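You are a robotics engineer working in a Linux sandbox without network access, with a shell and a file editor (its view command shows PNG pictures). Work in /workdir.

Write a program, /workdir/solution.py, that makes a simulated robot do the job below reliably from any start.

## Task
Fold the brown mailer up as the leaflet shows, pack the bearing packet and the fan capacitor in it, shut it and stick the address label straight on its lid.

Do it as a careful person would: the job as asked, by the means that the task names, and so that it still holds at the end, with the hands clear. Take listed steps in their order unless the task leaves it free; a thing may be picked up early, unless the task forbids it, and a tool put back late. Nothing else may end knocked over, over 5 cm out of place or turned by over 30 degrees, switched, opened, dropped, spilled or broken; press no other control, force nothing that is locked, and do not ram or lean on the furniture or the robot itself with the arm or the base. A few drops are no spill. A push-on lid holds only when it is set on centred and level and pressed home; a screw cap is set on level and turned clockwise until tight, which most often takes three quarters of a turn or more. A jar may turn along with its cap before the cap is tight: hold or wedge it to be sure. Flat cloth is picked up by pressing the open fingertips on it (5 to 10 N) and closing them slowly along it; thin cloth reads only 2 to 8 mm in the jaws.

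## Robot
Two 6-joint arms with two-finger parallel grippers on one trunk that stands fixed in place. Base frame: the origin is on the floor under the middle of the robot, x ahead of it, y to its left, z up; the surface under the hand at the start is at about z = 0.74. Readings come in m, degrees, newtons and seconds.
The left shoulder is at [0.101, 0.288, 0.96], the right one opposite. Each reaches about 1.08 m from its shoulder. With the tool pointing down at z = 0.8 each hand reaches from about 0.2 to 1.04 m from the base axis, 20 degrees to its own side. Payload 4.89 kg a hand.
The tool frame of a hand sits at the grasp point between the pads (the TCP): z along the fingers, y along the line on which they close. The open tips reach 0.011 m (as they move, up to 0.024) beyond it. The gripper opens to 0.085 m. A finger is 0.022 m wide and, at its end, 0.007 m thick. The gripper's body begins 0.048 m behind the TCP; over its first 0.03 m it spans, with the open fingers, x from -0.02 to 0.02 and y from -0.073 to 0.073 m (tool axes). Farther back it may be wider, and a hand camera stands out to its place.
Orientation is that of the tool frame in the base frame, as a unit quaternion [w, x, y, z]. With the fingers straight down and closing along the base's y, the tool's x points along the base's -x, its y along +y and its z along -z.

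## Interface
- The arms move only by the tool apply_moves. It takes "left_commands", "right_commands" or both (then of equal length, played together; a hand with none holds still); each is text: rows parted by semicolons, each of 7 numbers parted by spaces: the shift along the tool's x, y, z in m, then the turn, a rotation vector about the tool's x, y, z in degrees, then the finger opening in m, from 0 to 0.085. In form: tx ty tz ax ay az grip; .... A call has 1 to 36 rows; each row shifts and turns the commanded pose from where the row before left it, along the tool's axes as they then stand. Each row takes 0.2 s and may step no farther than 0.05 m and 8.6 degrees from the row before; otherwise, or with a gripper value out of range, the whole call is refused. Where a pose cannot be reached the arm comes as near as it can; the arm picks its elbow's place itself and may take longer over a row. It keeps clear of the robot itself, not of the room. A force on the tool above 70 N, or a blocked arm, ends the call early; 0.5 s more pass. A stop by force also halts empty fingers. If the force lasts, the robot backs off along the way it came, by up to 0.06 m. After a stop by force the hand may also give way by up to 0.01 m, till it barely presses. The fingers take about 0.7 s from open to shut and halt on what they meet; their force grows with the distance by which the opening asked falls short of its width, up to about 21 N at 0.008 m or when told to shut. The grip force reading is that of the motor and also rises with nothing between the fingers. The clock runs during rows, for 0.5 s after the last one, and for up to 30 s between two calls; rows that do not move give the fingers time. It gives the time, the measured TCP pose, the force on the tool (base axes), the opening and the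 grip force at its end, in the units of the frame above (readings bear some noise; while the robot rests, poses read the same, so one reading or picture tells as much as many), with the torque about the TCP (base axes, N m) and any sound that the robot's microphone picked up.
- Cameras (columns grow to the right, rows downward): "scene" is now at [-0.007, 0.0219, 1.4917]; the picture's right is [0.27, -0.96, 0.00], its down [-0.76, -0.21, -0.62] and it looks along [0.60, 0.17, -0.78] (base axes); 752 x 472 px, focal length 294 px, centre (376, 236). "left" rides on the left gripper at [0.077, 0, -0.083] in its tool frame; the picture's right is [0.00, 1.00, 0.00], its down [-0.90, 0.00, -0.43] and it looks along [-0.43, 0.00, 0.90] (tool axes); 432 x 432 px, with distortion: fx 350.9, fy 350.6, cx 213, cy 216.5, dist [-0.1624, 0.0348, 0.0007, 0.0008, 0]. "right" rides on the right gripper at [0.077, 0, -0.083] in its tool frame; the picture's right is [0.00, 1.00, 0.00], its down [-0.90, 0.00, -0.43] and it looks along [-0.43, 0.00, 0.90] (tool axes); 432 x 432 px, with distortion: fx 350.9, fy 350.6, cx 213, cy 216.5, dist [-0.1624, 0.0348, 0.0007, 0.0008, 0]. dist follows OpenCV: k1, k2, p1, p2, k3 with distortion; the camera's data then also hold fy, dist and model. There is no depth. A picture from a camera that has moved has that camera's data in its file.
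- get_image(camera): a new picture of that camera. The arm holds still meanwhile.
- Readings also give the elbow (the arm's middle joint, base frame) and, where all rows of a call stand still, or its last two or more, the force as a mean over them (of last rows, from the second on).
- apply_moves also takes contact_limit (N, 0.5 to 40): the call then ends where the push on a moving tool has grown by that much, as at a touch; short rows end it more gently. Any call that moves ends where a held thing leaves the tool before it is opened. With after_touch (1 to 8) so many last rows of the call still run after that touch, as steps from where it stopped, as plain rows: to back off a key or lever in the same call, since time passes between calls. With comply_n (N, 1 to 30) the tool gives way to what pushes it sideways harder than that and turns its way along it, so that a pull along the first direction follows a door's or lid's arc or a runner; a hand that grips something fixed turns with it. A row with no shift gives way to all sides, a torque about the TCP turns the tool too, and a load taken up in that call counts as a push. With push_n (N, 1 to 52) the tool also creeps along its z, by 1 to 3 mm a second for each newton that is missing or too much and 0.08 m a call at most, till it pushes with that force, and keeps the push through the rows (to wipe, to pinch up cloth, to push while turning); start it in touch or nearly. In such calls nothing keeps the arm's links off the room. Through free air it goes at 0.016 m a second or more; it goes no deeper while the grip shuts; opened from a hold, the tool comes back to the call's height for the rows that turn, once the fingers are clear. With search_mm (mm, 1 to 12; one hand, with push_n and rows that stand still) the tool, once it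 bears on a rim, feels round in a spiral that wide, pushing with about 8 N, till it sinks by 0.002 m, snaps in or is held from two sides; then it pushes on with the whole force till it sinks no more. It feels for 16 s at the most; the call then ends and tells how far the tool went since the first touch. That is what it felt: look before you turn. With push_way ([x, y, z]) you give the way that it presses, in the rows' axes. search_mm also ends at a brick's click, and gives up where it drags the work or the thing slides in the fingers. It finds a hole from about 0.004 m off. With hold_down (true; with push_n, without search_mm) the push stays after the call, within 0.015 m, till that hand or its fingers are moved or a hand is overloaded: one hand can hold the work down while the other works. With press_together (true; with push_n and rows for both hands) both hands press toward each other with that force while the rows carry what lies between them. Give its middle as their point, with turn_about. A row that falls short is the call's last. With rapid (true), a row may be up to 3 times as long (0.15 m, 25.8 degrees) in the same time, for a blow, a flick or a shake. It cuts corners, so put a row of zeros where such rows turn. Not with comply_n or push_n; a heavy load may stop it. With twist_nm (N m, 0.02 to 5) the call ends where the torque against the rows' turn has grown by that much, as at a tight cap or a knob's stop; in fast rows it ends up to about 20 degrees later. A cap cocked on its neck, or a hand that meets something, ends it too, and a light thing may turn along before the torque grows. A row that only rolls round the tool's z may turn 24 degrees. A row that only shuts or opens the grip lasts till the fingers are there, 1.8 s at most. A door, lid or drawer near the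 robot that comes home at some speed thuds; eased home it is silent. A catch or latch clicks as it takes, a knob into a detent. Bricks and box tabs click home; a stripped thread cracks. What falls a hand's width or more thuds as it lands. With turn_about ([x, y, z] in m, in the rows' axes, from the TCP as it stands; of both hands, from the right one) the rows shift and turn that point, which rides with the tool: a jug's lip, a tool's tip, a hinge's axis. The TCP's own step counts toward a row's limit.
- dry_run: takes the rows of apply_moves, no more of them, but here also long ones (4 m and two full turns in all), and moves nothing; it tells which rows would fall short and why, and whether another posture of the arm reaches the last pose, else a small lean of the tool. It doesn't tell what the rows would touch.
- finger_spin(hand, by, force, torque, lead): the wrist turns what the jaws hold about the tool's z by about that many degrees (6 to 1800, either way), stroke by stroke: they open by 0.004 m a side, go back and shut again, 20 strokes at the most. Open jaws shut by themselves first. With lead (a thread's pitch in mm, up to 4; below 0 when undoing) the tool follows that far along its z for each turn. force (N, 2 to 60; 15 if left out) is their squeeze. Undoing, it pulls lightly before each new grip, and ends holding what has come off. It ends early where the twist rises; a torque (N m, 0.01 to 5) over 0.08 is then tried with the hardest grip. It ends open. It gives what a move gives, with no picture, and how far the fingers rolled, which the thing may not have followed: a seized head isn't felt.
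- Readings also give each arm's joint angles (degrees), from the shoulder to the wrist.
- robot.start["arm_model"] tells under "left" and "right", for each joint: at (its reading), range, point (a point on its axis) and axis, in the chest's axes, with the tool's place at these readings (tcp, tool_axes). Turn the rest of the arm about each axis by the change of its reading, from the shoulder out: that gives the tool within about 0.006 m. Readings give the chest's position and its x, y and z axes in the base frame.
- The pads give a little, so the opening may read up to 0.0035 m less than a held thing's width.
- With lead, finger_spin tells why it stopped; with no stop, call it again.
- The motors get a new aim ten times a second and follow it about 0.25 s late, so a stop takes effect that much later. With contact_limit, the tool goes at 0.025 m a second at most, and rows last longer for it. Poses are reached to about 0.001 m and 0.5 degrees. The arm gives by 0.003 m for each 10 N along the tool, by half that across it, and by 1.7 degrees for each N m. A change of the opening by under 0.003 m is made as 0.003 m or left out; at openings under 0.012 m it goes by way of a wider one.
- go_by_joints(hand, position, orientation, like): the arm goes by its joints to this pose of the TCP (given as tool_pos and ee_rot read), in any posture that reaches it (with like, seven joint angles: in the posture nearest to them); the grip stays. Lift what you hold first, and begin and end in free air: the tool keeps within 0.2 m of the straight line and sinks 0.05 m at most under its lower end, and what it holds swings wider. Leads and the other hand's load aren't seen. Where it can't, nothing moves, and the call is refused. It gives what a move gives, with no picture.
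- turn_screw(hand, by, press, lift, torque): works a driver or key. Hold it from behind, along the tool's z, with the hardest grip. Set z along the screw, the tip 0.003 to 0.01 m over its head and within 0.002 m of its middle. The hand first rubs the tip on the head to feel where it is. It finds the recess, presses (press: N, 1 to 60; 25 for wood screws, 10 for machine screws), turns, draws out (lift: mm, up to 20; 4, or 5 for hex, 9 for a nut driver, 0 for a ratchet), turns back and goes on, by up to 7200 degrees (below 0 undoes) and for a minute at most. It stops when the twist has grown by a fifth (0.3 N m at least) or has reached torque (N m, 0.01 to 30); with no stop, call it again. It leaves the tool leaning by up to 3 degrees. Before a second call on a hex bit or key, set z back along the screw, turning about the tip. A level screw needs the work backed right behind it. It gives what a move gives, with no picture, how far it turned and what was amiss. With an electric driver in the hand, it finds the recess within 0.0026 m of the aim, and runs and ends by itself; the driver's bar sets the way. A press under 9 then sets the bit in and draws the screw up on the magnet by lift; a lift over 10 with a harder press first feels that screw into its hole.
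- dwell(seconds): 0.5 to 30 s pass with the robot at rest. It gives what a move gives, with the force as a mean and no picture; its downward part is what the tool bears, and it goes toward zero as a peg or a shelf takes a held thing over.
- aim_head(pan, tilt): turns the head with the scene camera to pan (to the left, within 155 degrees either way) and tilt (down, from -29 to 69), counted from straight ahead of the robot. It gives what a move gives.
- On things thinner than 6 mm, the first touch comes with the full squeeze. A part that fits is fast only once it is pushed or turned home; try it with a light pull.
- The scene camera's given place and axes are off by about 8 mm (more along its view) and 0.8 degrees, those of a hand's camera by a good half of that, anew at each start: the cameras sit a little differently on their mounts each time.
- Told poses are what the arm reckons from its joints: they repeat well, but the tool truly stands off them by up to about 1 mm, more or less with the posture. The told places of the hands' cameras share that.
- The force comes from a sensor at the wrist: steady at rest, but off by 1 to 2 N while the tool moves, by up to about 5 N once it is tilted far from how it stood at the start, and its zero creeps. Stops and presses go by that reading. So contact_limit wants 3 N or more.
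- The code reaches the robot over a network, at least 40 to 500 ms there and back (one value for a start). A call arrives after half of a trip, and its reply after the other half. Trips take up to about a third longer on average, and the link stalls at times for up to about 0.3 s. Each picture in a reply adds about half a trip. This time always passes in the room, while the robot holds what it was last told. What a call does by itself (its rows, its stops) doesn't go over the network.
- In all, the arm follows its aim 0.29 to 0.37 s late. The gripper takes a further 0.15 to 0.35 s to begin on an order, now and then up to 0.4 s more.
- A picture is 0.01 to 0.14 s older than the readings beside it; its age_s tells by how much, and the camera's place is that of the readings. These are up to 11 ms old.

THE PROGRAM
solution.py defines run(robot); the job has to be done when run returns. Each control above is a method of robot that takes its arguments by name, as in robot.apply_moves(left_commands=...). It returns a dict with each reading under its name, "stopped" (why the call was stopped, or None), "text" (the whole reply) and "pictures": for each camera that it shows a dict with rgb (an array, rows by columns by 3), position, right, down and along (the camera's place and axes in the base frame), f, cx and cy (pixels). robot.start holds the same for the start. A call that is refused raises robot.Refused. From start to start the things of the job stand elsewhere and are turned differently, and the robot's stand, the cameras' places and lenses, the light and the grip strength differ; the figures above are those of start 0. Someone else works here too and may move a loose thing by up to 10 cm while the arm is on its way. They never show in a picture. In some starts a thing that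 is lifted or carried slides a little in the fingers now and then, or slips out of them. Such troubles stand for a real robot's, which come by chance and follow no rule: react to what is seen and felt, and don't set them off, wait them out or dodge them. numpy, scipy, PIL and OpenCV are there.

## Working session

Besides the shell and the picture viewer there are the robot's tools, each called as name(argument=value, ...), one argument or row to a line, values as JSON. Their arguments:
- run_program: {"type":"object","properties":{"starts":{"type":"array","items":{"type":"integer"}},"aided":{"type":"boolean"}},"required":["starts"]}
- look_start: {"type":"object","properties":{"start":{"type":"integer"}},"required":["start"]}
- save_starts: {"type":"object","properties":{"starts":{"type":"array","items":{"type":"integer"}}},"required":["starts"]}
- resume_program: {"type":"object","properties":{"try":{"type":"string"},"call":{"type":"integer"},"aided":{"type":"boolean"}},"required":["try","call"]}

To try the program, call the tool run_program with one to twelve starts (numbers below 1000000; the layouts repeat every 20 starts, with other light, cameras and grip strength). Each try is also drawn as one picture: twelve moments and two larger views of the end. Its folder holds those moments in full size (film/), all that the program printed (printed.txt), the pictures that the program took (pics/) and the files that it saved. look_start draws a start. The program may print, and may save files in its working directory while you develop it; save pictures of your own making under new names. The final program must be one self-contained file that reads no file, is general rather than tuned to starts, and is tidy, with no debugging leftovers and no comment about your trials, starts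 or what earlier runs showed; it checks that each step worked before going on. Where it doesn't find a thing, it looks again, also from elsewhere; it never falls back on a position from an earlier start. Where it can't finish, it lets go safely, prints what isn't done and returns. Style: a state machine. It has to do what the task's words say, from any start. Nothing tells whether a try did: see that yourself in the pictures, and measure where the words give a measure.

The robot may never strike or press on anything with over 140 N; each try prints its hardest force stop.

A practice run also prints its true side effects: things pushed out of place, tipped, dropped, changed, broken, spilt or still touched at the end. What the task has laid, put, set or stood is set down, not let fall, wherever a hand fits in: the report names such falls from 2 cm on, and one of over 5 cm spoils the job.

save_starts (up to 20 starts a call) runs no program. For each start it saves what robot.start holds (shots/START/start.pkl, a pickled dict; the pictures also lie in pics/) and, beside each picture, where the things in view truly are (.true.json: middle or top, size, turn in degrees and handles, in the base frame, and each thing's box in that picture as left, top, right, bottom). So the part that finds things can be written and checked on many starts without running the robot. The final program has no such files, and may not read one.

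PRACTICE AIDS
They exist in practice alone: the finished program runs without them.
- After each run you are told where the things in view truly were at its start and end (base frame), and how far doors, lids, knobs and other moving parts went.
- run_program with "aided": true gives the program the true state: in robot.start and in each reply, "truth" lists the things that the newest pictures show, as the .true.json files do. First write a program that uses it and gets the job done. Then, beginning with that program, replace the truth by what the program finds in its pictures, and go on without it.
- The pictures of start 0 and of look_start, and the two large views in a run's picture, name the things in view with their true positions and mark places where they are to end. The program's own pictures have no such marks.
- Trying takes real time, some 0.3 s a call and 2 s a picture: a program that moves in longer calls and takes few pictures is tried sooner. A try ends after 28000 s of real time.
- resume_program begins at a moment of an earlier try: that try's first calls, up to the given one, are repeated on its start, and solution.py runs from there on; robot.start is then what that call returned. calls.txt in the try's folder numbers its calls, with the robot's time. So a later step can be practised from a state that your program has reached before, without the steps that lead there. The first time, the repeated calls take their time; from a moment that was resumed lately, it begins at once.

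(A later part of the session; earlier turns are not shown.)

View /workdir/dev/ov0.png

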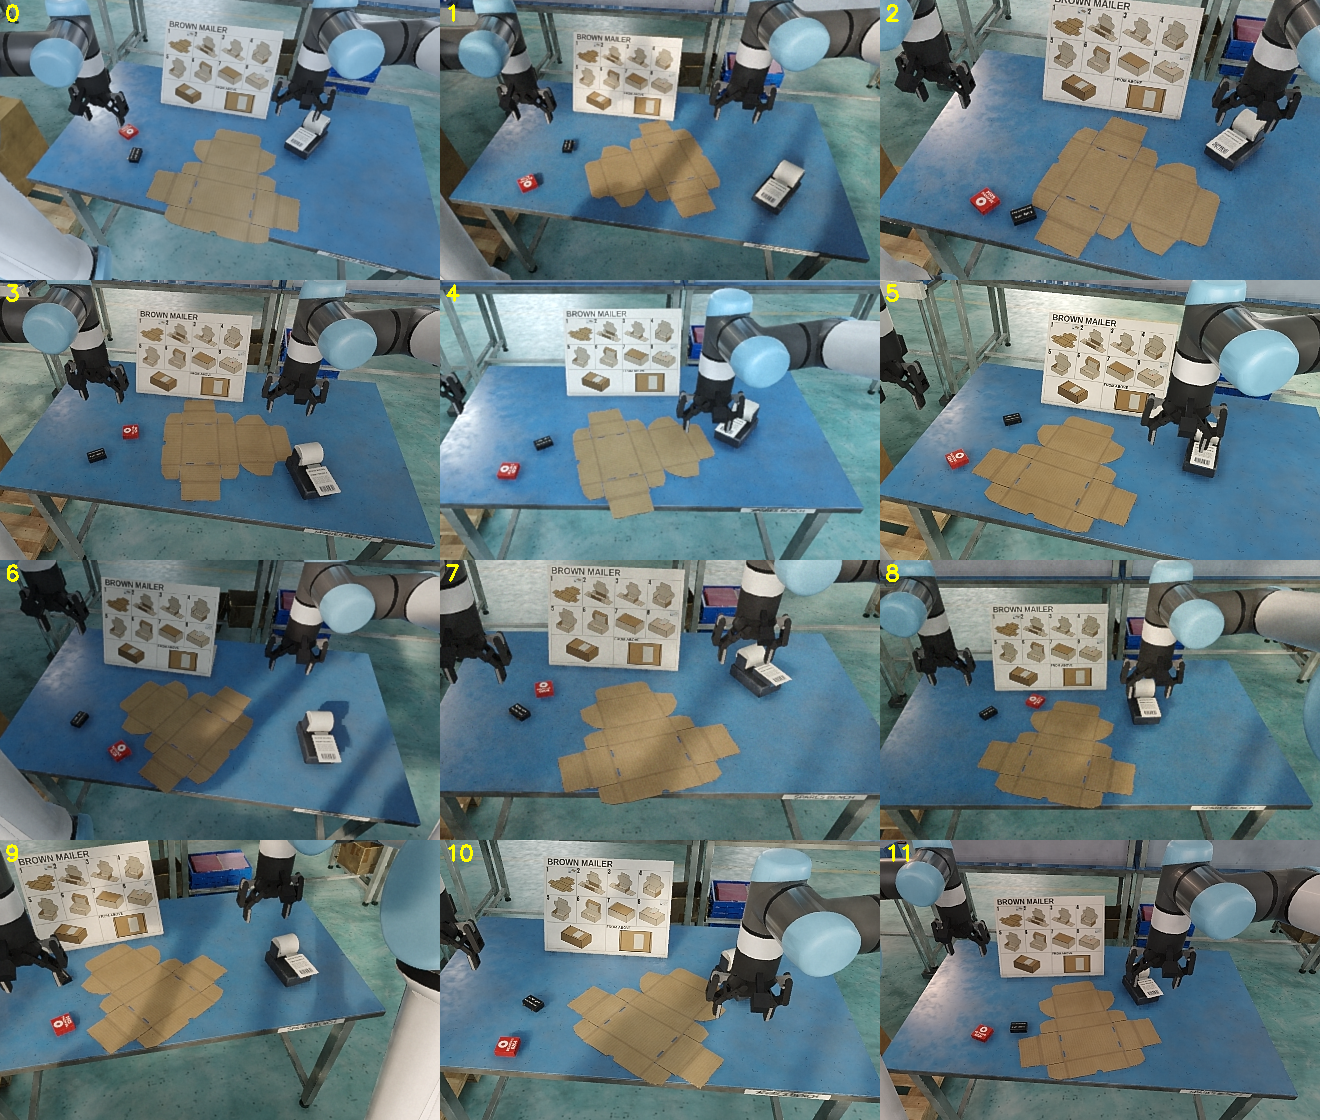

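View /workdir/dev/ov1.png

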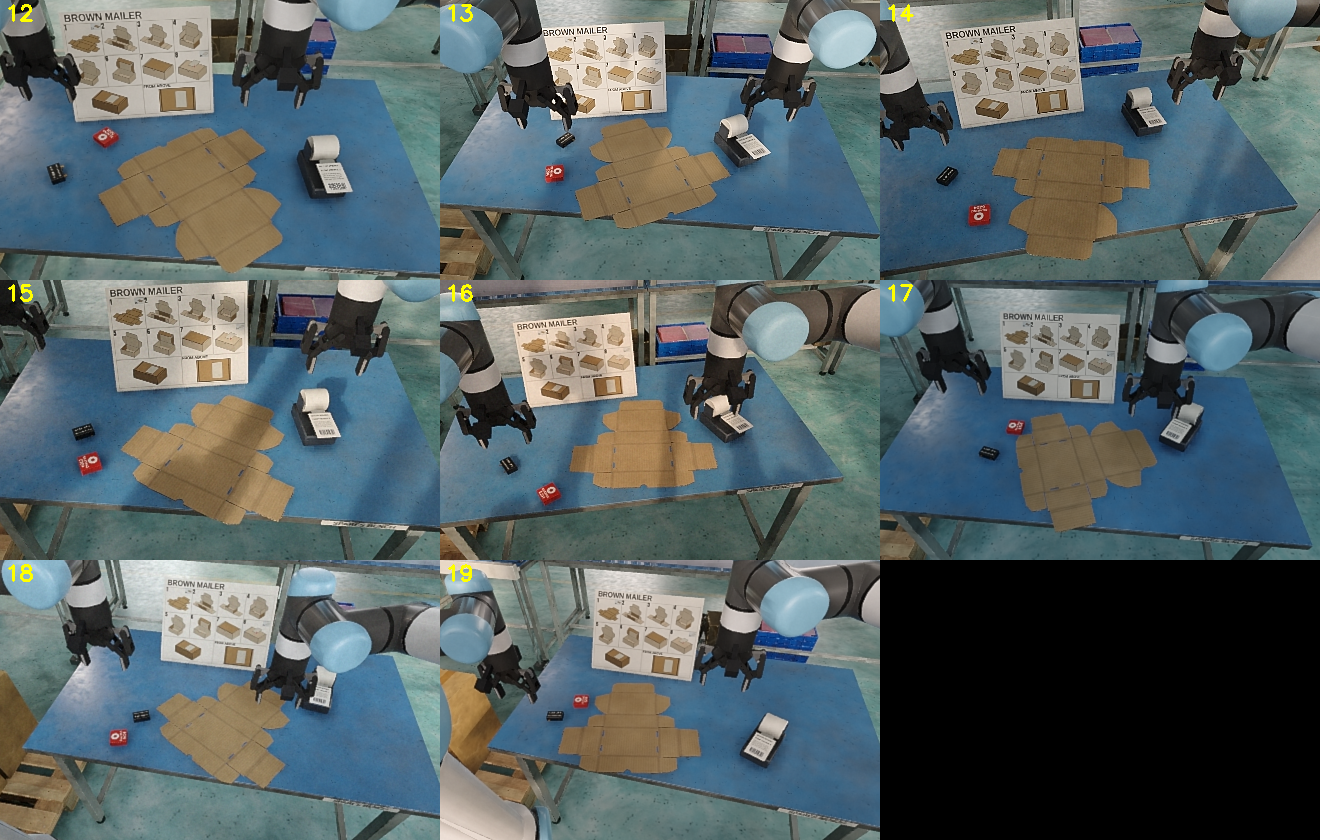

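```bash
cd /workdir; cat > dev/lib.py <<'E'
import numpy as np, cv2, time
from scipy.spatial.transform import Rotation as Rot, Slerp
np.set_printoptions(precision=4, suppress=True, linewidth=160)
def q2R(q): return Rot.from_quat([q[1],q[2],q[3],q[0]]).as_matrix()
def R2q(R):
    x,y,z,w=Rot.from_matrix(R).as_quat(); return [w,x,y,z]
def unit(v):
    v=np.asarray(v,float); return v/np.linalg.norm(v)
def rot(axis,deg): return Rot.from_rotvec(unit(axis)*np.radians(deg)).as_matrix()
def Rz(d): return rot([0,0,1],d)
def Ry(d): return rot([0,1,0],d)
def Rx(d): return rot([1,0,0],d)
DOWN=np.diag([-1.,1,-1])
def frame(z,y):
    z=unit(z); y=np.asarray(y,float); y=unit(y-z*(y@z)); return np.column_stack([np.cross(y,z),y,z])
class Bot:
    def __init__(s,robot):
        s.r=robot; s.last=robot.start
        s.p={};s.R={};s.g={}
        for h in('left','right'):
            s.sync(h); s.g[h]=min(0.085,s.last[h+'_grip_width'])
    def sync(s,h):
        s.p[h]=np.array(s.last[h+'_tool_pos']); s.R[h]=q2R(s.last[h+'_ee_rot'])
    def pos(s,h): return np.array(s.last[h+'_tool_pos'])
    def force(s,h): return np.array(s.last[h+'_contact_force'])
    def path(s,h,way,step=0.045,turn=8.0):
        """way: list of (p,R,g[,n]) -> list of poses"""
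        out=[];p,R,g=s.p[h],s.R[h],s.g[h]
        for w in way:
            p1=p if w[0] is None else np.asarray(w[0],float); R1=R if len(w)<2 or w[1] is None else w[1]; g1=g if len(w)<3 or w[2] is None else w[2]
            rv=Rot.from_matrix(R.T@R1).as_rotvec()
            n=max(1,int(np.ceil(np.linalg.norm(p1-p)/step)),int(np.ceil(np.degrees(np.linalg.norm(rv))/turn)),w[3] if len(w)>3 else 1)
            for i in range(1,n+1):
                out.append((p+(p1-p)*i/n,R@Rot.from_rotvec(rv*i/n).as_matrix(),g1))
            p,R,g=p1,R1,g1
        return out
    def rows(s,h,poses):
        p,R=s.p[h],s.R[h];rows=[]
        for p1,R1,g in poses:
            t=R.T@(p1-p); a=np.degrees(Rot.from_matrix(R.T@R1).as_rotvec())
            rows.append(' '.join(f'{v:.5f}' for v in (*t,*a,g))); p,R=p1,R1
        return ';'.join(rows)
    def play(s,P,tag='',**kw):
        n=max(len(v) for v in P.values())
        P={h:v+[v[-1]]*(n-len(v)) for h,v in P.items()}
        for i in range(0,n,36):
            a={h+'_commands':s.rows(h,v[i:i+36]) for h,v in P.items()}
            s.last=s.r.apply_moves(**a,**kw)
            for h,v in P.items(): s.p[h],s.R[h],s.g[h]=v[min(i+35,n-1)]
            s.report(tag,P)
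            if s.last['stopped'] or kw:
                for h in P: s.sync(h)
            if s.last['stopped']: break
        return s.last
    def report(s,tag,hs):
        L=s.last
        for h in hs:
            e=s.pos(h)-s.p[h]; a=np.degrees(np.linalg.norm(Rot.from_matrix(s.R[h].T@q2R(L[h+'_ee_rot'])).as_rotvec()))
            print(f"[{L['clock']:.1f}] {tag} {h[0]} p={s.pos(h)} err={np.round(e*1000,1)} {a:.1f}deg F={np.round(s.force(h),1)} w={L[h+'_grip_width']} gf={L[h+'_gripper_force']}", ('STOP '+str(L['stopped'])) if L['stopped'] else '', L.get('sound') or '')
    def go(s,h,*way,tag='',step=0.045,turn=8.0,**kw):
        return s.play({h:s.path(h,way,step,turn)},tag,**kw)
    def go2(s,lw,rw,tag='',step=0.045,turn=8.0,**kw):
        return s.play({'left':s.path('left',lw,step,turn),'right':s.path('right',rw,step,turn)},tag,**kw)
    def pic(s,c,name=None):
        r=s.r.get_image(camera=c); p=r['pictures'][c]
        s.picreply=r
        if name:
            import pickle
            cv2.imwrite(name+'.png',p['rgb'][:,:,::-1]); pickle.dump((p,r.get('truth')),open(name+'.pkl','wb'))
        return p
E
cat > solution.py <<'E'
import sys, os
print(os.getcwd(), os.listdir('.'), os.path.exists('/workdir/dev/lib.py'))
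E
cat dev/lib.py >> solution.py; cat >> solution.py <<'E'
def run(robot):
    b=Bot(robot)
    print([m for m in dir(robot) if not m.startswith('_')])
    print(robot.start.get('truth'))
    # camera over the blank, looking straight down
    Rd=Ry(25.5)@DOWN
    cam=np.array([0.077,0,-0.083])
    def campose(c,R): return np.array(c)-R@cam
    b.go('left',([0.45,0.5,1.0],))
    r=b.go('right',(campose([0.55,0.08,1.2],Rd),Rd))
    print(r['text']); print(r.keys(), r['pictures'].keys())
    b.pic('right','top')
    for i,c in enumerate([[0.49,0.2,0.97],[0.49,-0.04,0.97],[0.68,0.08,0.99]]):
        b.go('right',(campose(c,Rd),Rd)); b.pic('right',f'top{i}')
    Rl=Ry(-35)@DOWN
    b.go('right',(campose([0.62,0.1,1.08],Rl),Rl)); b.pic('right','leaf')
E
python3 - <<'E'
import pickle,numpy as np
d=pickle.load(open('/workdir/shots/0/start.pkl','rb'));p=d['pictures']['scene']
for u,v in[(341,163),(452,177)]:
    r=p['along']+p['right']*(u-p['cx'])/p['f']+p['down']*(v-p['cy'])/p['f']
    print(p['position']+r*(0.74-p['position'][2])/r[2])
E
```

```text
[0.89341802 0.41886095 0.74      ]
[ 0.92694372 -0.02548751  0.74      ]
```

run_program(
  starts=[0],
  aided=true,
)

```text
start 0: the program ran to its end; ended at 13 s after 11 calls; force stops 0; side effects: none; picture: runs/003_start0/film.png
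truly, at the start (base frame, m): brown mailer middle [0.49, 0.082, 0.741], turned -89.0 degrees; bearing packet middle [0.679, 0.474, 0.749], turned 154.0 degrees; brown mailer inside top [0.494, 0.082, 0.743], turned -89.0 degrees; fan capacitor middle [0.579, 0.408, 0.749], turned 7.0 degrees; address label middle [0.745, -0.123, 0.81], turned -117.0 degrees; brown mailer right lid wing middle [0.677, -0.027, 0.741], turned to 0.0 degrees (shut 90.0, open 0.0); brown mailer right back ear middle [0.583, -0.04, 0.741], turned to 0.0 degrees (shut 90.0, open 0.0); brown mailer left inner wall middle [0.489, 0.281, 0.741], turned to 0.0 degrees (shut 90.0, open 0.0); label feeder middle [0.794, -0.147, 0.792], turned -117.0 degrees; brown mailer right wall top middle [0.492, -0.083, 0.741], turned to 0.0 degrees (shut 90.0, open 0.0); brown mailer right outer wall middle [0.492, -0.048, 0.741], turned to 0.0 degrees (shut 90.0, open 0.0); brown mailer lid middle [0.675, 0.083, 0.741], turned to -0.0 degrees (shut 90.0, open 0.0); brown mailer right inner wall middle [0.492, -0.118, 0.741], turned to 0.0 degrees (shut 90.0, open 0.0); brown mailer left wall top middle [0.489, 0.246, 0.741], turned to 0.0 degrees (shut 90.0, open 0.0); brown mailer back wall middle [0.584, 0.083, 0.741], turned to -0.0 degrees (shut 90.0, open 0.0); brown mailer tuck flap middle [0.763, 0.084, 0.741], turned to -0.0 degrees (shut 90.0, open 0.0)
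truly, at the end (base frame, m): brown mailer middle [0.49, 0.082, 0.741], turned -89.0 degrees; bearing packet middle [0.679, 0.474, 0.749], turned 154.0 degrees; brown mailer inside top [0.494, 0.082, 0.743], turned -89.0 degrees; fan capacitor middle [0.579, 0.408, 0.749], turned 7.0 degrees; address label middle [0.745, -0.123, 0.81], turned -117.0 degrees; brown mailer tuck flap middle [0.763, 0.084, 0.741], turned to -0.0 degrees (shut 90.0, open 0.0); brown mailer lid middle [0.675, 0.083, 0.741], turned to -0.0 degrees (shut 90.0, open 0.0); brown mailer left lid wing middle [0.675, 0.194, 0.741], turned to 0.0 degrees (shut 90.0, open 0.0); brown mailer right lid wing middle [0.677, -0.027, 0.741], turned to 0.0 degrees (shut 90.0, open 0.0); brown mailer left inner wall middle [0.489, 0.281, 0.741], turned to 0.0 degrees (shut 90.0, open 0.0); brown mailer back wall middle [0.584, 0.083, 0.741], turned to -0.0 degrees (shut 90.0, open 0.0); leaflet middle [0.977, 0.214, 0.873], turned -88.0 degrees; brown mailer left back ear middle [0.581, 0.205, 0.741], turned to 0.0 degrees (shut 90.0, open 0.0); brown mailer left wall top middle [0.489, 0.246, 0.741], turned to 0.0 degrees (shut 90.0, open 0.0); brown mailer right back ear middle [0.583, -0.04, 0.741], turned to 0.0 degrees (shut 90.0, open 0.0); label feeder middle [0.794, -0.147, 0.792], turned -117.0 degrees
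truly, parts that move: brown mailer right lid wing turns from 90 (shut) to 0 (open) degrees: 0 at the start, 0 to 0 on the way, 0 at the end; brown mailer right back ear turns from 90 (shut) to 0 (open) degrees: 0 at the start, 0 to 0 on the way, 0 at the end; brown mailer left inner wall turns from 90 (shut) to 0 (open) degrees: 0 at the start, 0 to 0 on the way, 0 at the end; brown mailer right wall top turns from 90 (shut) to 0 (open) degrees: 0 at the start, 0 to 0 on the way, 0 at the end; brown mailer right outer wall turns from 90 (shut) to 0 (open) degrees: 0 at the start, 0 to 0 on the way, 0 at the end; brown mailer lid turns from 90 (shut) to 0 (open) degrees: -0 at the start, -0 to -0 on the way, -0 at the end; brown mailer right inner wall turns from 90 (shut) to 0 (open) degrees: 0 at the start, 0 to 0 on the way, 0 at the end; brown mailer left wall top turns from 90 (shut) to 0 (open) degrees: 0 at the start, 0 to 0 on the way, 0 at the end
.0]}, {'name': 'brown mailer left wall top', 'centre': [0.489, 0.246, 0.741], 'moves': 'turns', 'axis': [1.0, 0.01, 0.0], 'pivot': [0.489, 0.243, 0.741], 'now': 0.0, 'shut_open': [90.0, 0.0]}, {'name': 'brown mailer back wall', 'centre': [0.584, 0.083, 0.741], 'moves': 'turns', 'axis': [0.01, -1.0, 0.0], 'pivot': [0.552, 0.082, 0.741], 'now': -0.0, 'shut_open': [90.0, 0.0]}, {'name': 'brown mailer tuck flap', 'centre': [0.763, 0.084, 0.741], 'handles': [[0.783, 0.084, 0.741]], 'moves': 'turns', 'axis': [0.01, -1.0, 0.0], 'pivot': [0.735, 0.084, 0.741], 'now': -0.0, 'shut_open': [90.0, 0.0]}]
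[1.4]  l p=[0.4497 0.5007 1.0005] err=[-0.3  0.7  0.5] 0.2deg F=[ 0.2 -0.6  0.2] w=0.0853 gf=0.1  
[3.1]  r p=[0.5833 0.0804 1.0921] err=[-0.5  0.4  0.2] 0.5deg F=[-0.6  1.4 -0.9] w=0.0853 gf=0.1  
clock: 3.1
left_tool_pos: [0.45, 0.5008, 1.0003]
left_ee_rot: [0.0, 0.0, 1.0, 0.0]
left_contact_force: [0.5, 0.0, 0.2]
left_torque: [-0.01, 0.07, 0.0]
left_grip_width: 0.0853
left_gripper_force: 0.1
left_joint angles: [-31.3, -12.8, 0.0, 122.5, 109.7, 90.0, -31.3]
left_elbow: [-0.017, 0.365, 1.3741]
right_tool_pos: [0.5833, 0.0804, 1.0921]
right_ee_rot: [-0.217, -0.001, 0.976, -0.001]
right_contact_force: [-0.6, 1.4, -0.9]
right_torque: [-0.16, 0.02, 0.13]
right_grip_width: 0.0853
right_gripper_force: 0.1
right_joint angles: [29.0, 49.2, 0.0, 24.2, 51.1, 78.2, 26.6]
right_elbow: [0.338, -0.2579, 1.2381]
right joints allow a turn about the tool's z of: [140.0, -200.0]
chest position: [0.0002, 0.0001, 0.96]
chest axes: [[1.0, 0.0001, -0.0002], [-0.0001, 1.0, -0.0001], [0.0002, 0.0001, 1.0]]
head pan, tilt: [15.5, 51.6]
dict_keys(['stopped', 'text', 'clock', 'left_tool_pos', 'left_ee_rot', 'left_contact_force', 'left_torque', 'left_grip_width', 'left_gripper_force', 'left_joint angles', 'left_elbow', 'right_tool_pos', 'right_ee_rot', 'right_contact_force', 'right_torque', 'right_grip_width', 'right_gripper_force', 'right_joint angles', 'right_elbow', "right joints allow a turn about the tool's z of", 'chest position', 'chest axes', 'head pan, tilt', 'truth', 'pictures']) dict_keys([])
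[5.3]  r p=[0.5237 0.2006 0.8615] err=[-0.1  0.6 -0.4] 0.1deg F=[-0.6  0.6 -1.1] w=0.0853 gf=0.1  
[7.5]  r p=[ 0.5235 -0.0406  0.8614] err=[-0.3 -0.6 -0.5] 0.2deg F=[-0.9  0.6 -0.9] w=0.0853 gf=0.1  
[9.9]  r p=[0.7075 0.0755 0.8807] err=[-6.3 -4.5 -1.2] 0.3deg F=[-1.1  2.1 -1.6] w=0.0853 gf=0.1  
[12.6]  r p=[0.7231 0.0951 1.0551] err=[-7.6 -4.9 -1.1] 0.5deg F=[ 0.3 -1.1  0. ] w=0.0853 gf=0.1
```

```bash
cd /workdir; ls -R runs/003_start0; head -c 1200 runs/003_start0/printed.txt; echo; cat runs/003_start0/calls.txt | cut -c1-200
```

```text
runs/003_start0:
calls.txt
film
film.png
leaf.pkl
leaf.png
pics
printed.txt
solution.py
top.pkl
top.png
top0.pkl
top0.png
top1.pkl
top1.png
top2.pkl
top2.png

runs/003_start0/film:
00_0s.png
01_0s.png
02_5s.png
03_5s.png
04_5s.png
05_5s.png
06_13s.png
07_13s.png
08_13s.png
09_13s.png
10_13s.png
11_13s.png

runs/003_start0/pics:
000_left.json
000_left.png
000_right.json
000_right.png
000_scene.json
000_scene.png
003_right.json
003_right.png
006_right.json
006_right.png
008_right.json
008_right.png
010_right.json
010_right.png
013_right.json
013_right.png
/workdir/runs/003_start0 ['.link', 'solution.py', 'printed.txt', 'pics'] True
['Refused', 'start']
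[{'name': 'brown mailer', 'centre': [0.49, 0.082, 0.741], 'size': [0.196, 0.123, 0.003], 'yaw': -89.0, 'tilt': 0, 'foot_top_z': [0.74, 0.743]}, {'name': 'bearing packet', 'centre': [0.679, 0.474, 0.749], 'size': [0.052, 0.052, 0.018], 'yaw': 154.0, 'tilt': 0, 'foot_top_z': [0.74, 0.758]}, {'name': 'brown mailer inside', 'top': [0.494, 0.082, 0.743], 'size': [0.152, 0.096], 'yaw': -89.0}, {'name': 'fan capacitor', 'centre': [0.579, 0.408, 0.749], 'size': [0.056, 0.041, 0.019], 'yaw': 7.0, 'tilt': 0, 'foot_top_z': [0.74, 0.759]}, {'name': 'address label', 'centre': [0.745, -0.123, 0.81], 'size': [0.06, 0.09, 0.0], 'yaw': -117.0, 'tilt': 0, 'foot_top_z': [0.809, 0.811]}, {'name': 'brown mailer right lid wing', 'centre': [0.677, -0.027, 0.741], 'handles': [[0.69, -0.049, 0.741]], 'moves': 'turns', 'axis': [-1.0, -0.01, 0.0], 'pivot': [0.674, -0.004, 0.741], 'now': 0.0, 'shut_open': [90.0, 0.0]}, {'name': 'brown mailer right back ear', 'centre': [0.583, -0.04, 0.741], 'handles': [[0.58, -0.062, 0.741]], 'moves': 'turns', 'axis': [-1.0, -0.01, 0.0], 'pivot': [0.585, -0.012, 0.741], 'now': 0
1 1.4 s apply_moves
2 3.1 s apply_moves
3 3.3 s get_image
4 5.3 s apply_moves
5 5.5 s get_image
6 7.5 s apply_moves
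7 7.7 s get_image
8 9.9 s apply_moves
9 10.1 s get_image
10 12.6 s apply_moves
11 12.7 s get_image
```

View /workdir/runs/003_start0/film.png

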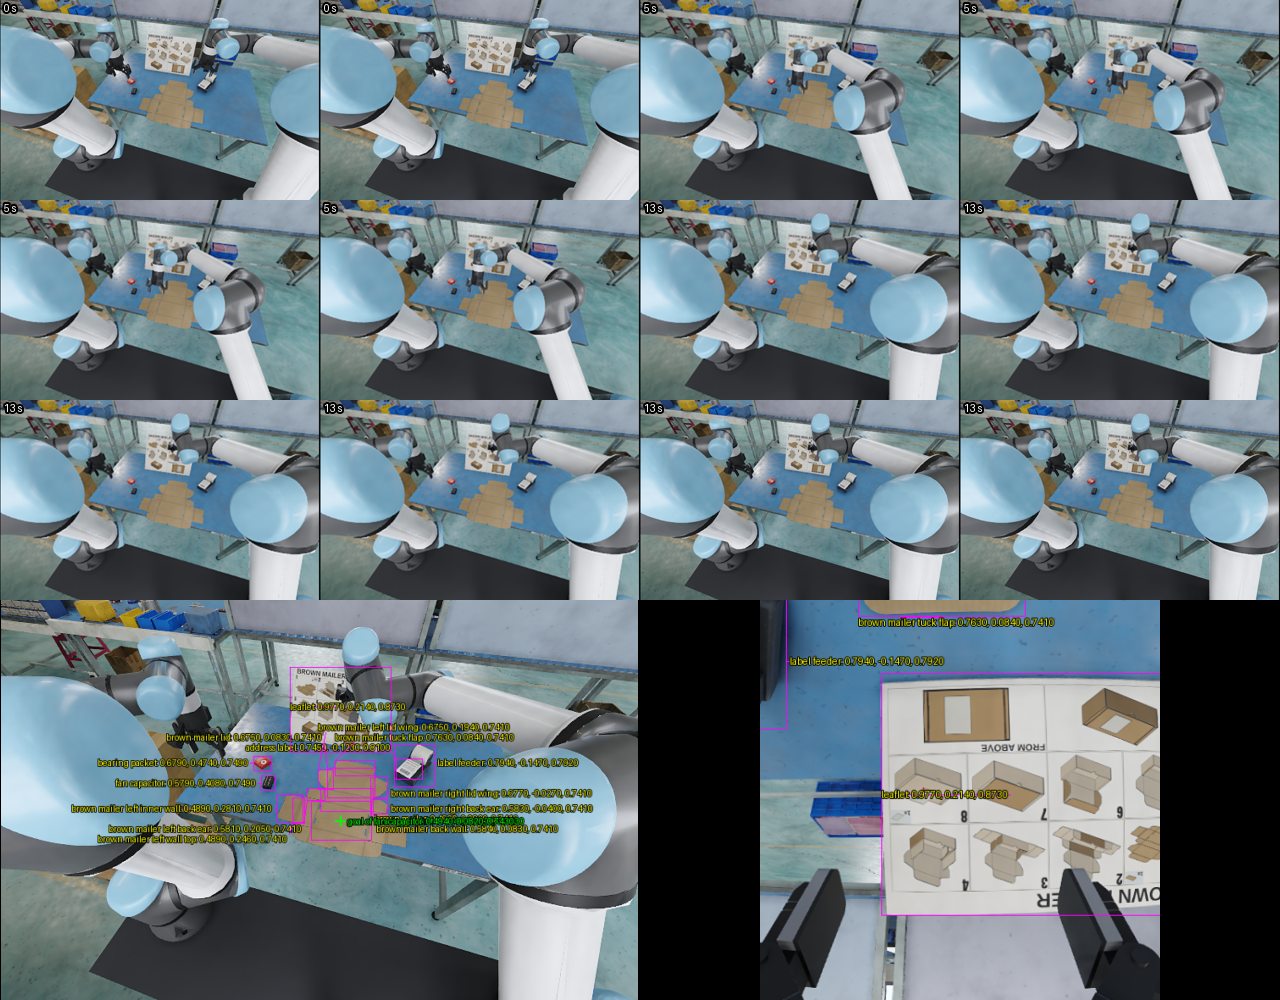

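```bash
cd /workdir/runs/003_start0; python3 -c "
import cv2,numpy as np
ims=[cv2.resize(cv2.imread(n+'.png')[::-1,::-1],None,fx=1.6,fy=1.6,interpolation=cv2.INTER_CUBIC) for n in ['top','top0','top1','top2']]
cv2.imwrite('/workdir/dev/v.png',np.vstack([np.hstack(ims[:2]),np.hstack(ims[2:])]))
"; tail -n 6 printed.txt | cut -c1-200
```

```text
head pan, tilt: [15.5, 51.6]
dict_keys(['stopped', 'text', 'clock', 'left_tool_pos', 'left_ee_rot', 'left_contact_force', 'left_torque', 'left_grip_width', 'left_gripper_force', 'left_joint angles', 'left_elbow', 'right_tool_pos'
[5.3]  r p=[0.5237 0.2006 0.8615] err=[-0.1  0.6 -0.4] 0.1deg F=[-0.6  0.6 -1.1] w=0.0853 gf=0.1  
[7.5]  r p=[ 0.5235 -0.0406  0.8614] err=[-0.3 -0.6 -0.5] 0.2deg F=[-0.9  0.6 -0.9] w=0.0853 gf=0.1  
[9.9]  r p=[0.7075 0.0755 0.8807] err=[-6.3 -4.5 -1.2] 0.3deg F=[-1.1  2.1 -1.6] w=0.0853 gf=0.1  
[12.6]  r p=[0.7231 0.0951 1.0551] err=[-7.6 -4.9 -1.1] 0.5deg F=[ 0.3 -1.1  0. ] w=0.0853 gf=0.1  
```

View /workdir/dev/v.png

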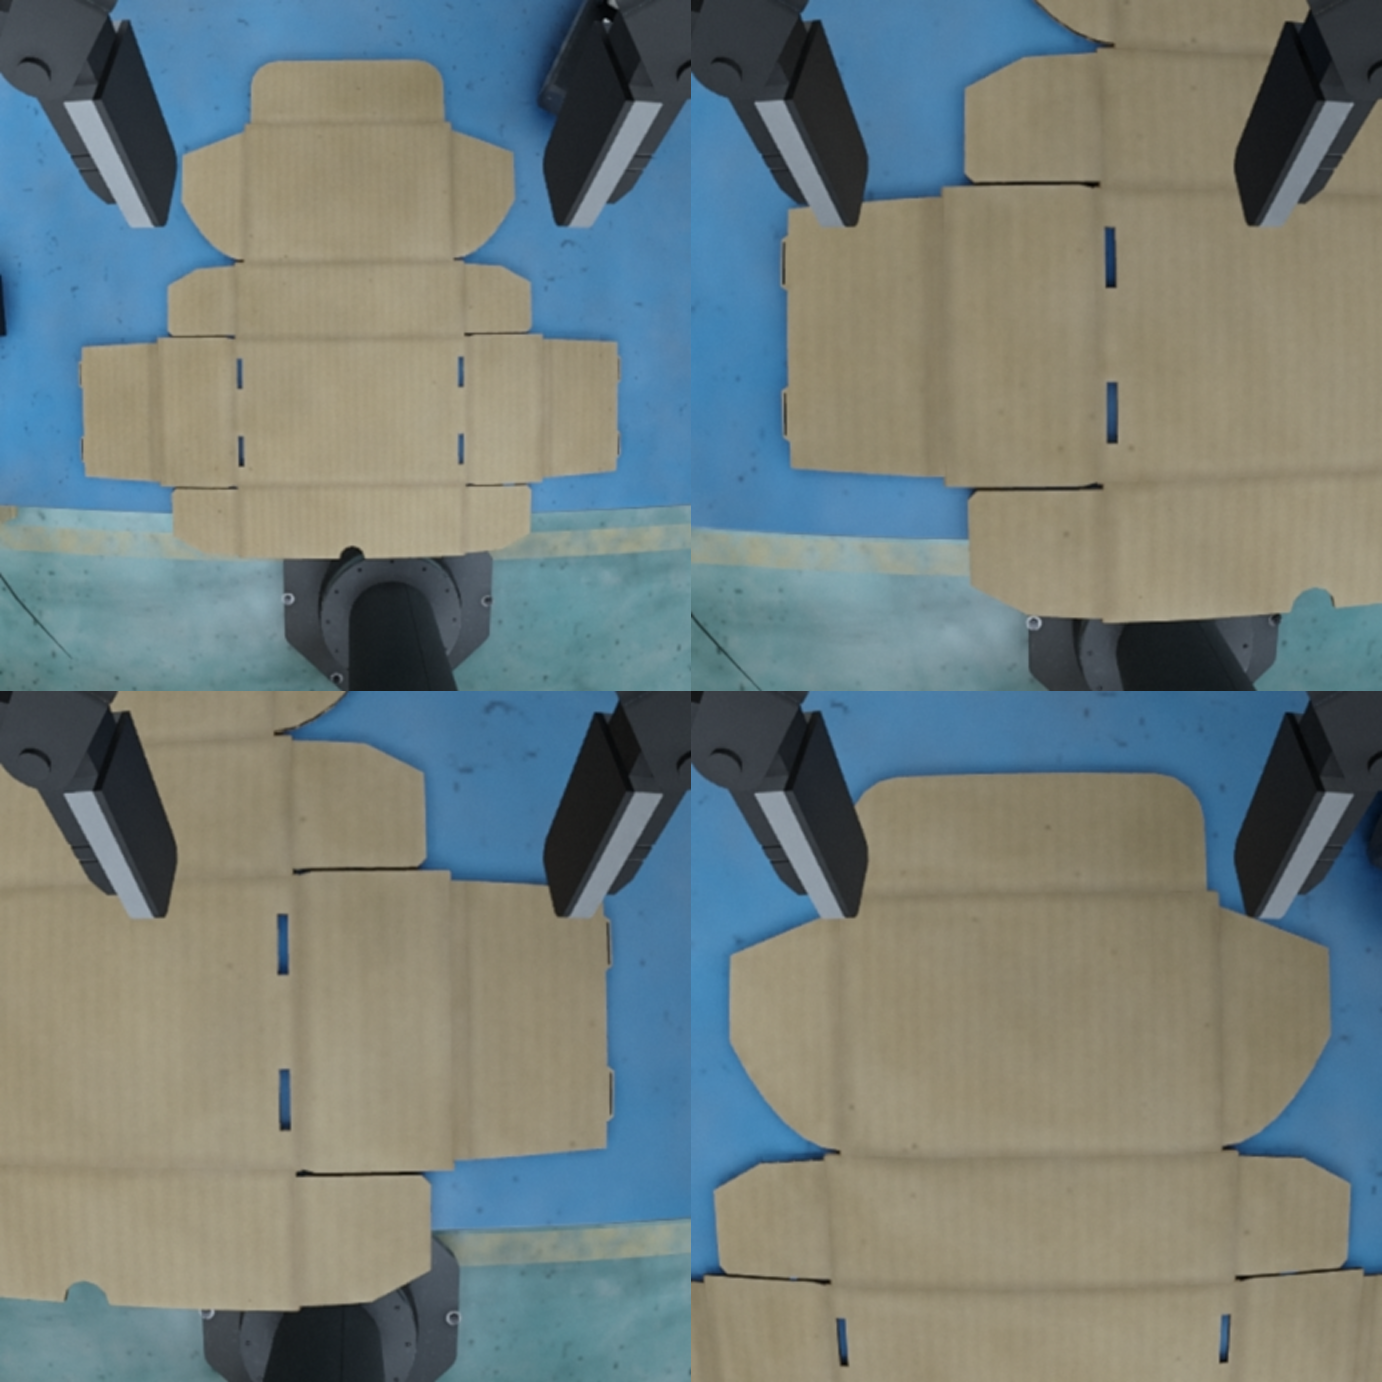

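```bash
cd /workdir; cat > solution.py <<'E'
import sys; sys.path.insert(0,'/workdir/dev')
from lib import *
def run(robot):
    b=Bot(robot)
    cam=np.array([0.077,0,-0.083])
    def campose(c,R): return np.array(c)-R@cam
    Rl=Ry(-35)@DOWN
    b.go('left',([0.45,0.55,1.0],))
    for i,c in enumerate([[0.72,0.12,1.03],[0.72,0.31,1.03],[0.72,0.22,0.93]]):
        b.go('right',(campose(c,Rl),Rl)); b.pic('right',f'leaf{i}')
    # label feeder
    R=Rz(-27)@Ry(10)@DOWN
    b.go('right',([0.65,0.0,1.05],DOWN),(campose([0.70,-0.10,1.02],R),R)); b.pic('right','f0')
    R=Rz(-27)@Ry(-40)@DOWN
    b.go('right',(campose([0.56,-0.03,0.86],R),R)); b.pic('right','f1')
    R=Rz(-75)@Ry(-40)@DOWN
    b.go('right',(campose([0.69,0.08,0.86],R),R)); b.pic('right','f2')
    print(b.picreply['truth'])
E
```

```text
(no output)
```

run_program(
  starts=[0],
  aided=true,
)

```text
start 0: the program ran to its end; ended at 16 s after 13 calls; force stops 0; side effects: none; picture: runs/004_start0/film.png
truly, at the start (base frame, m): brown mailer middle [0.49, 0.082, 0.741], turned -89.0 degrees; bearing packet middle [0.679, 0.474, 0.749], turned 154.0 degrees; brown mailer inside top [0.494, 0.082, 0.743], turned -89.0 degrees; fan capacitor middle [0.579, 0.408, 0.749], turned 7.0 degrees; address label middle [0.745, -0.123, 0.81], turned -117.0 degrees; brown mailer right lid wing middle [0.677, -0.027, 0.741], turned to 0.0 degrees (shut 90.0, open 0.0); brown mailer right back ear middle [0.583, -0.04, 0.741], turned to 0.0 degrees (shut 90.0, open 0.0); brown mailer left inner wall middle [0.489, 0.281, 0.741], turned to 0.0 degrees (shut 90.0, open 0.0); label feeder middle [0.794, -0.147, 0.792], turned -117.0 degrees; brown mailer right wall top middle [0.492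, -0.083, 0.741], turned to 0.0 degrees (shut 90.0, open 0.0); brown mailer right outer wall middle [0.492, -0.048, 0.741], turned to 0.0 degrees (shut 90.0, open 0.0); brown mailer lid middle [0.675, 0.083, 0.741], turned to -0.0 degrees (shut 90.0, open 0.0); brown mailer right inner wall middle [0.492, -0.118, 0.741], turned to 0.0 degrees (shut 90.0, open 0.0); brown mailer left wall top middle [0.489, 0.246, 0.741], turned to 0.0 degrees (shut 90.0, open 0.0); brown mailer back wall middle [0.584, 0.083, 0.741], turned to -0.0 degrees (shut 90.0, open 0.0); brown mailer tuck flap middle [0.763, 0.084, 0.741], turned to -0.0 degrees (shut 90.0, open 0.0)
truly, at the end (base frame, m): brown mailer middle [0.49, 0.082, 0.741], turned -89.0 degrees; bearing packet middle [0.679, 0.474, 0.749], turned 154.0 degrees; brown mailer inside top [0.494, 0.082, 0.743], turned -89.0 degrees; fan capacitor middle [0.579, 0.408, 0.749], turned 7.0 degrees; address label middle [0.745, -0.123, 0.81], turned -117.0 degrees; label feeder middle [0.794, -0.147, 0.792], turned -117.0 degrees; brown mailer right lid wing middle [0.677, -0.027, 0.741], turned to 0.0 degrees (shut 90.0, open 0.0); brown mailer right back ear middle [0.583, -0.04, 0.741], turned to 0.0 degrees (shut 90.0, open 0.0); brown mailer lid middle [0.675, 0.083, 0.741], turned to -0.0 degrees (shut 90.0, open 0.0); brown mailer tuck flap middle [0.763, 0.084, 0.741], turned to -0.0 degrees (shut 90.0, open 0.0); brown mailer right inner wall middle [0.492, -0.118, 0.741], turned to 0.0 degrees (shut 90.0, open 0.0); brown mailer right wall top middle [0.492, -0.083, 0.741], turned to 0.0 degrees (shut 90.0, open 0.0); brown mailer right outer wall middle [0.492, -0.048, 0.741], turned to 0.0 degrees (shut 90.0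, open 0.0); brown mailer back wall middle [0.584, 0.083, 0.741], turned to -0.0 degrees (shut 90.0, open 0.0); brown mailer left lid wing middle [0.675, 0.194, 0.741], turned to 0.0 degrees (shut 90.0, open 0.0); brown mailer right front ear middle [0.4, -0.042, 0.741], turned to -0.0 degrees (shut 90.0, open 0.0)
truly, parts that move: brown mailer right lid wing turns from 90 (shut) to 0 (open) degrees: 0 at the start, 0 to 0 on the way, 0 at the end; brown mailer right back ear turns from 90 (shut) to 0 (open) degrees: 0 at the start, 0 to 0 on the way, 0 at the end; brown mailer left inner wall turns from 90 (shut) to 0 (open) degrees: 0 at the start, 0 to 0 on the way, 0 at the end; brown mailer right wall top turns from 90 (shut) to 0 (open) degrees: 0 at the start, 0 to 0 on the way, 0 at the end; brown mailer right outer wall turns from 90 (shut) to 0 (open) degrees: 0 at the start, 0 to 0 on the way, 0 at the end; brown mailer lid turns from 90 (shut) to 0 (open) degrees: -0 at the start, -0 to -0 on the way, -0 at the end; brown mailer right inner wall turns from 90 (shut) to 0 (open) degrees: 0 at the start, 0 to 0 on the way, 0 at the end; brown mailer left wall top turns from 90 (shut) to 0 (open) degrees: 0 at the start, 0 to 0 on the way, 0 at the end
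0.579, 0.408, 0.749], 'size': [0.056, 0.041, 0.019], 'yaw': 7.0, 'tilt': 0, 'foot_top_z': [0.74, 0.759]}, {'name': 'address label', 'centre': [0.745, -0.123, 0.81], 'size': [0.06, 0.09, 0.0], 'yaw': -117.0, 'tilt': 0, 'foot_top_z': [0.809, 0.811]}, {'name': 'label feeder', 'centre': [0.794, -0.147, 0.792], 'size': [0.09, 0.15, 0.104], 'yaw': -117.0, 'tilt': 0, 'foot_top_z': [0.74, 0.844]}, {'name': 'brown mailer right lid wing', 'centre': [0.677, -0.027, 0.741], 'handles': [[0.69, -0.049, 0.741]], 'moves': 'turns', 'axis': [-1.0, -0.01, 0.0], 'pivot': [0.674, -0.004, 0.741], 'now': 0.0, 'shut_open': [90.0, 0.0]}, {'name': 'brown mailer right back ear', 'centre': [0.583, -0.04, 0.741], 'handles': [[0.58, -0.062, 0.741]], 'moves': 'turns', 'axis': [-1.0, -0.01, 0.0], 'pivot': [0.585, -0.012, 0.741], 'now': 0.0, 'shut_open': [90.0, 0.0]}, {'name': 'brown mailer lid', 'centre': [0.675, 0.083, 0.741], 'moves': 'turns', 'axis': [0.01, -1.0, 0.0], 'pivot': [0.615, 0.083, 0.741], 'now': -0.0, 'shut_open': [90.0, 0.0]}, {'name': 'brown mailer tuck flap', 'centre': [0.763, 0.084, 0.741], 'handles': [[0.783, 0.084, 0.741]], 'moves': 'turns', 'axis': [0.01, -1.0, 0.0], 'pivot': [0.735, 0.084, 0.741], 'now': -0.0, 'shut_open': [90.0, 0.0]}, {'name': 'brown mailer right inner wall', 'centre': [0.492, -0.118, 0.741], 'handles': [[0.493, -0.141, 0.741]], 'moves': 'turns', 'axis': [-1.0, -0.01, 0.0], 'pivot': [0.492, -0.086, 0.741], 'now': 0.0, 'shut_open': [90.0, 0.0]}, {'name': 'brown mailer right wall top', 'centre': [0.492, -0.083, 0.741], 'moves': 'turns', 'axis': [-1.0, -0.01, 0.0], 'pivot': [0.492, -0.08, 0.741], 'now': 0.0, 'shut_open': [90.0, 0.0]}, {'name': 'brown mailer right outer wall', 'centre': [0.492, -0.048, 0.741], 'moves': 'turns', 'axis': [-1.0, -0.01, 0.0], 'pivot':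 [0.491, -0.017, 0.741], 'now': 0.0, 'shut_open': [90.0, 0.0]}, {'name': 'brown mailer back wall', 'centre': [0.584, 0.083, 0.741], 'moves': 'turns', 'axis': [0.01, -1.0, 0.0], 'pivot': [0.552, 0.082, 0.741], 'now': -0.0, 'shut_open': [90.0, 0.0]}, {'name': 'brown mailer left lid wing', 'centre': [0.675, 0.194, 0.741], 'handles': [[0.687, 0.217, 0.741]], 'moves': 'turns', 'axis': [1.0, 0.01, 0.0], 'pivot': [0.672, 0.17, 0.741], 'now': 0.0, 'shut_open': [90.0, 0.0]}, {'name': 'brown mailer right front ear', 'centre': [0.4, -0.042, 0.741], 'handles': [[0.404, -0.064, 0.741]], 'moves': 'turns', 'axis': [-1.0, -0.01, 0.0], 'pivot': [0.398, -0.014, 0.741], 'now': -0.0, 'shut_open': [90.0, 0.0]}]
```

```bash
cd /workdir; cat > dev/m.py <<'E'
import sys,cv2,numpy as np,glob
# montage: m.py run scale cols names...
run=sorted(glob.glob(f'/workdir/runs/{sys.argv[1]}_*'))[0] if sys.argv[1]!='last' else sorted(glob.glob('/workdir/runs/*'))[-1]
sc=float(sys.argv[2]);cols=int(sys.argv[3]);ims=[]
for n in sys.argv[4:]:
    flip=not n.endswith('!'); n=n.rstrip('!')
    for f in sorted(glob.glob(f'{run}/{n}.png')):
        im=cv2.imread(f)
        if im.shape[1]==432 and flip: im=im[::-1,::-1]
        im=cv2.resize(im,None,fx=sc,fy=sc,interpolation=cv2.INTER_CUBIC if sc>1 else cv2.INTER_AREA)
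        cv2.putText(im,f.split('/')[-1][:-4],(4,16),0,0.55,(0,255,255),1); ims.append(im)
H=max(i.shape[0] for i in ims);W=max(i.shape[1] for i in ims)
rows=(len(ims)+cols-1)//cols;out=np.zeros((rows*H,cols*W,3),np.uint8)
for k,i in enumerate(ims): out[k//cols*H:k//cols*H+i.shape[0],k%cols*W:k%cols*W+i.shape[1]]=i
cv2.imwrite('/workdir/dev/v.png',out)
E
python3 dev/m.py last 1.8 2 leaf1 leaf0 leaf2; cp dev/v.png dev/v1.png;  python3 dev/m.py last 1.1 3 f0 f1 f2
```

```text
(no output)
```

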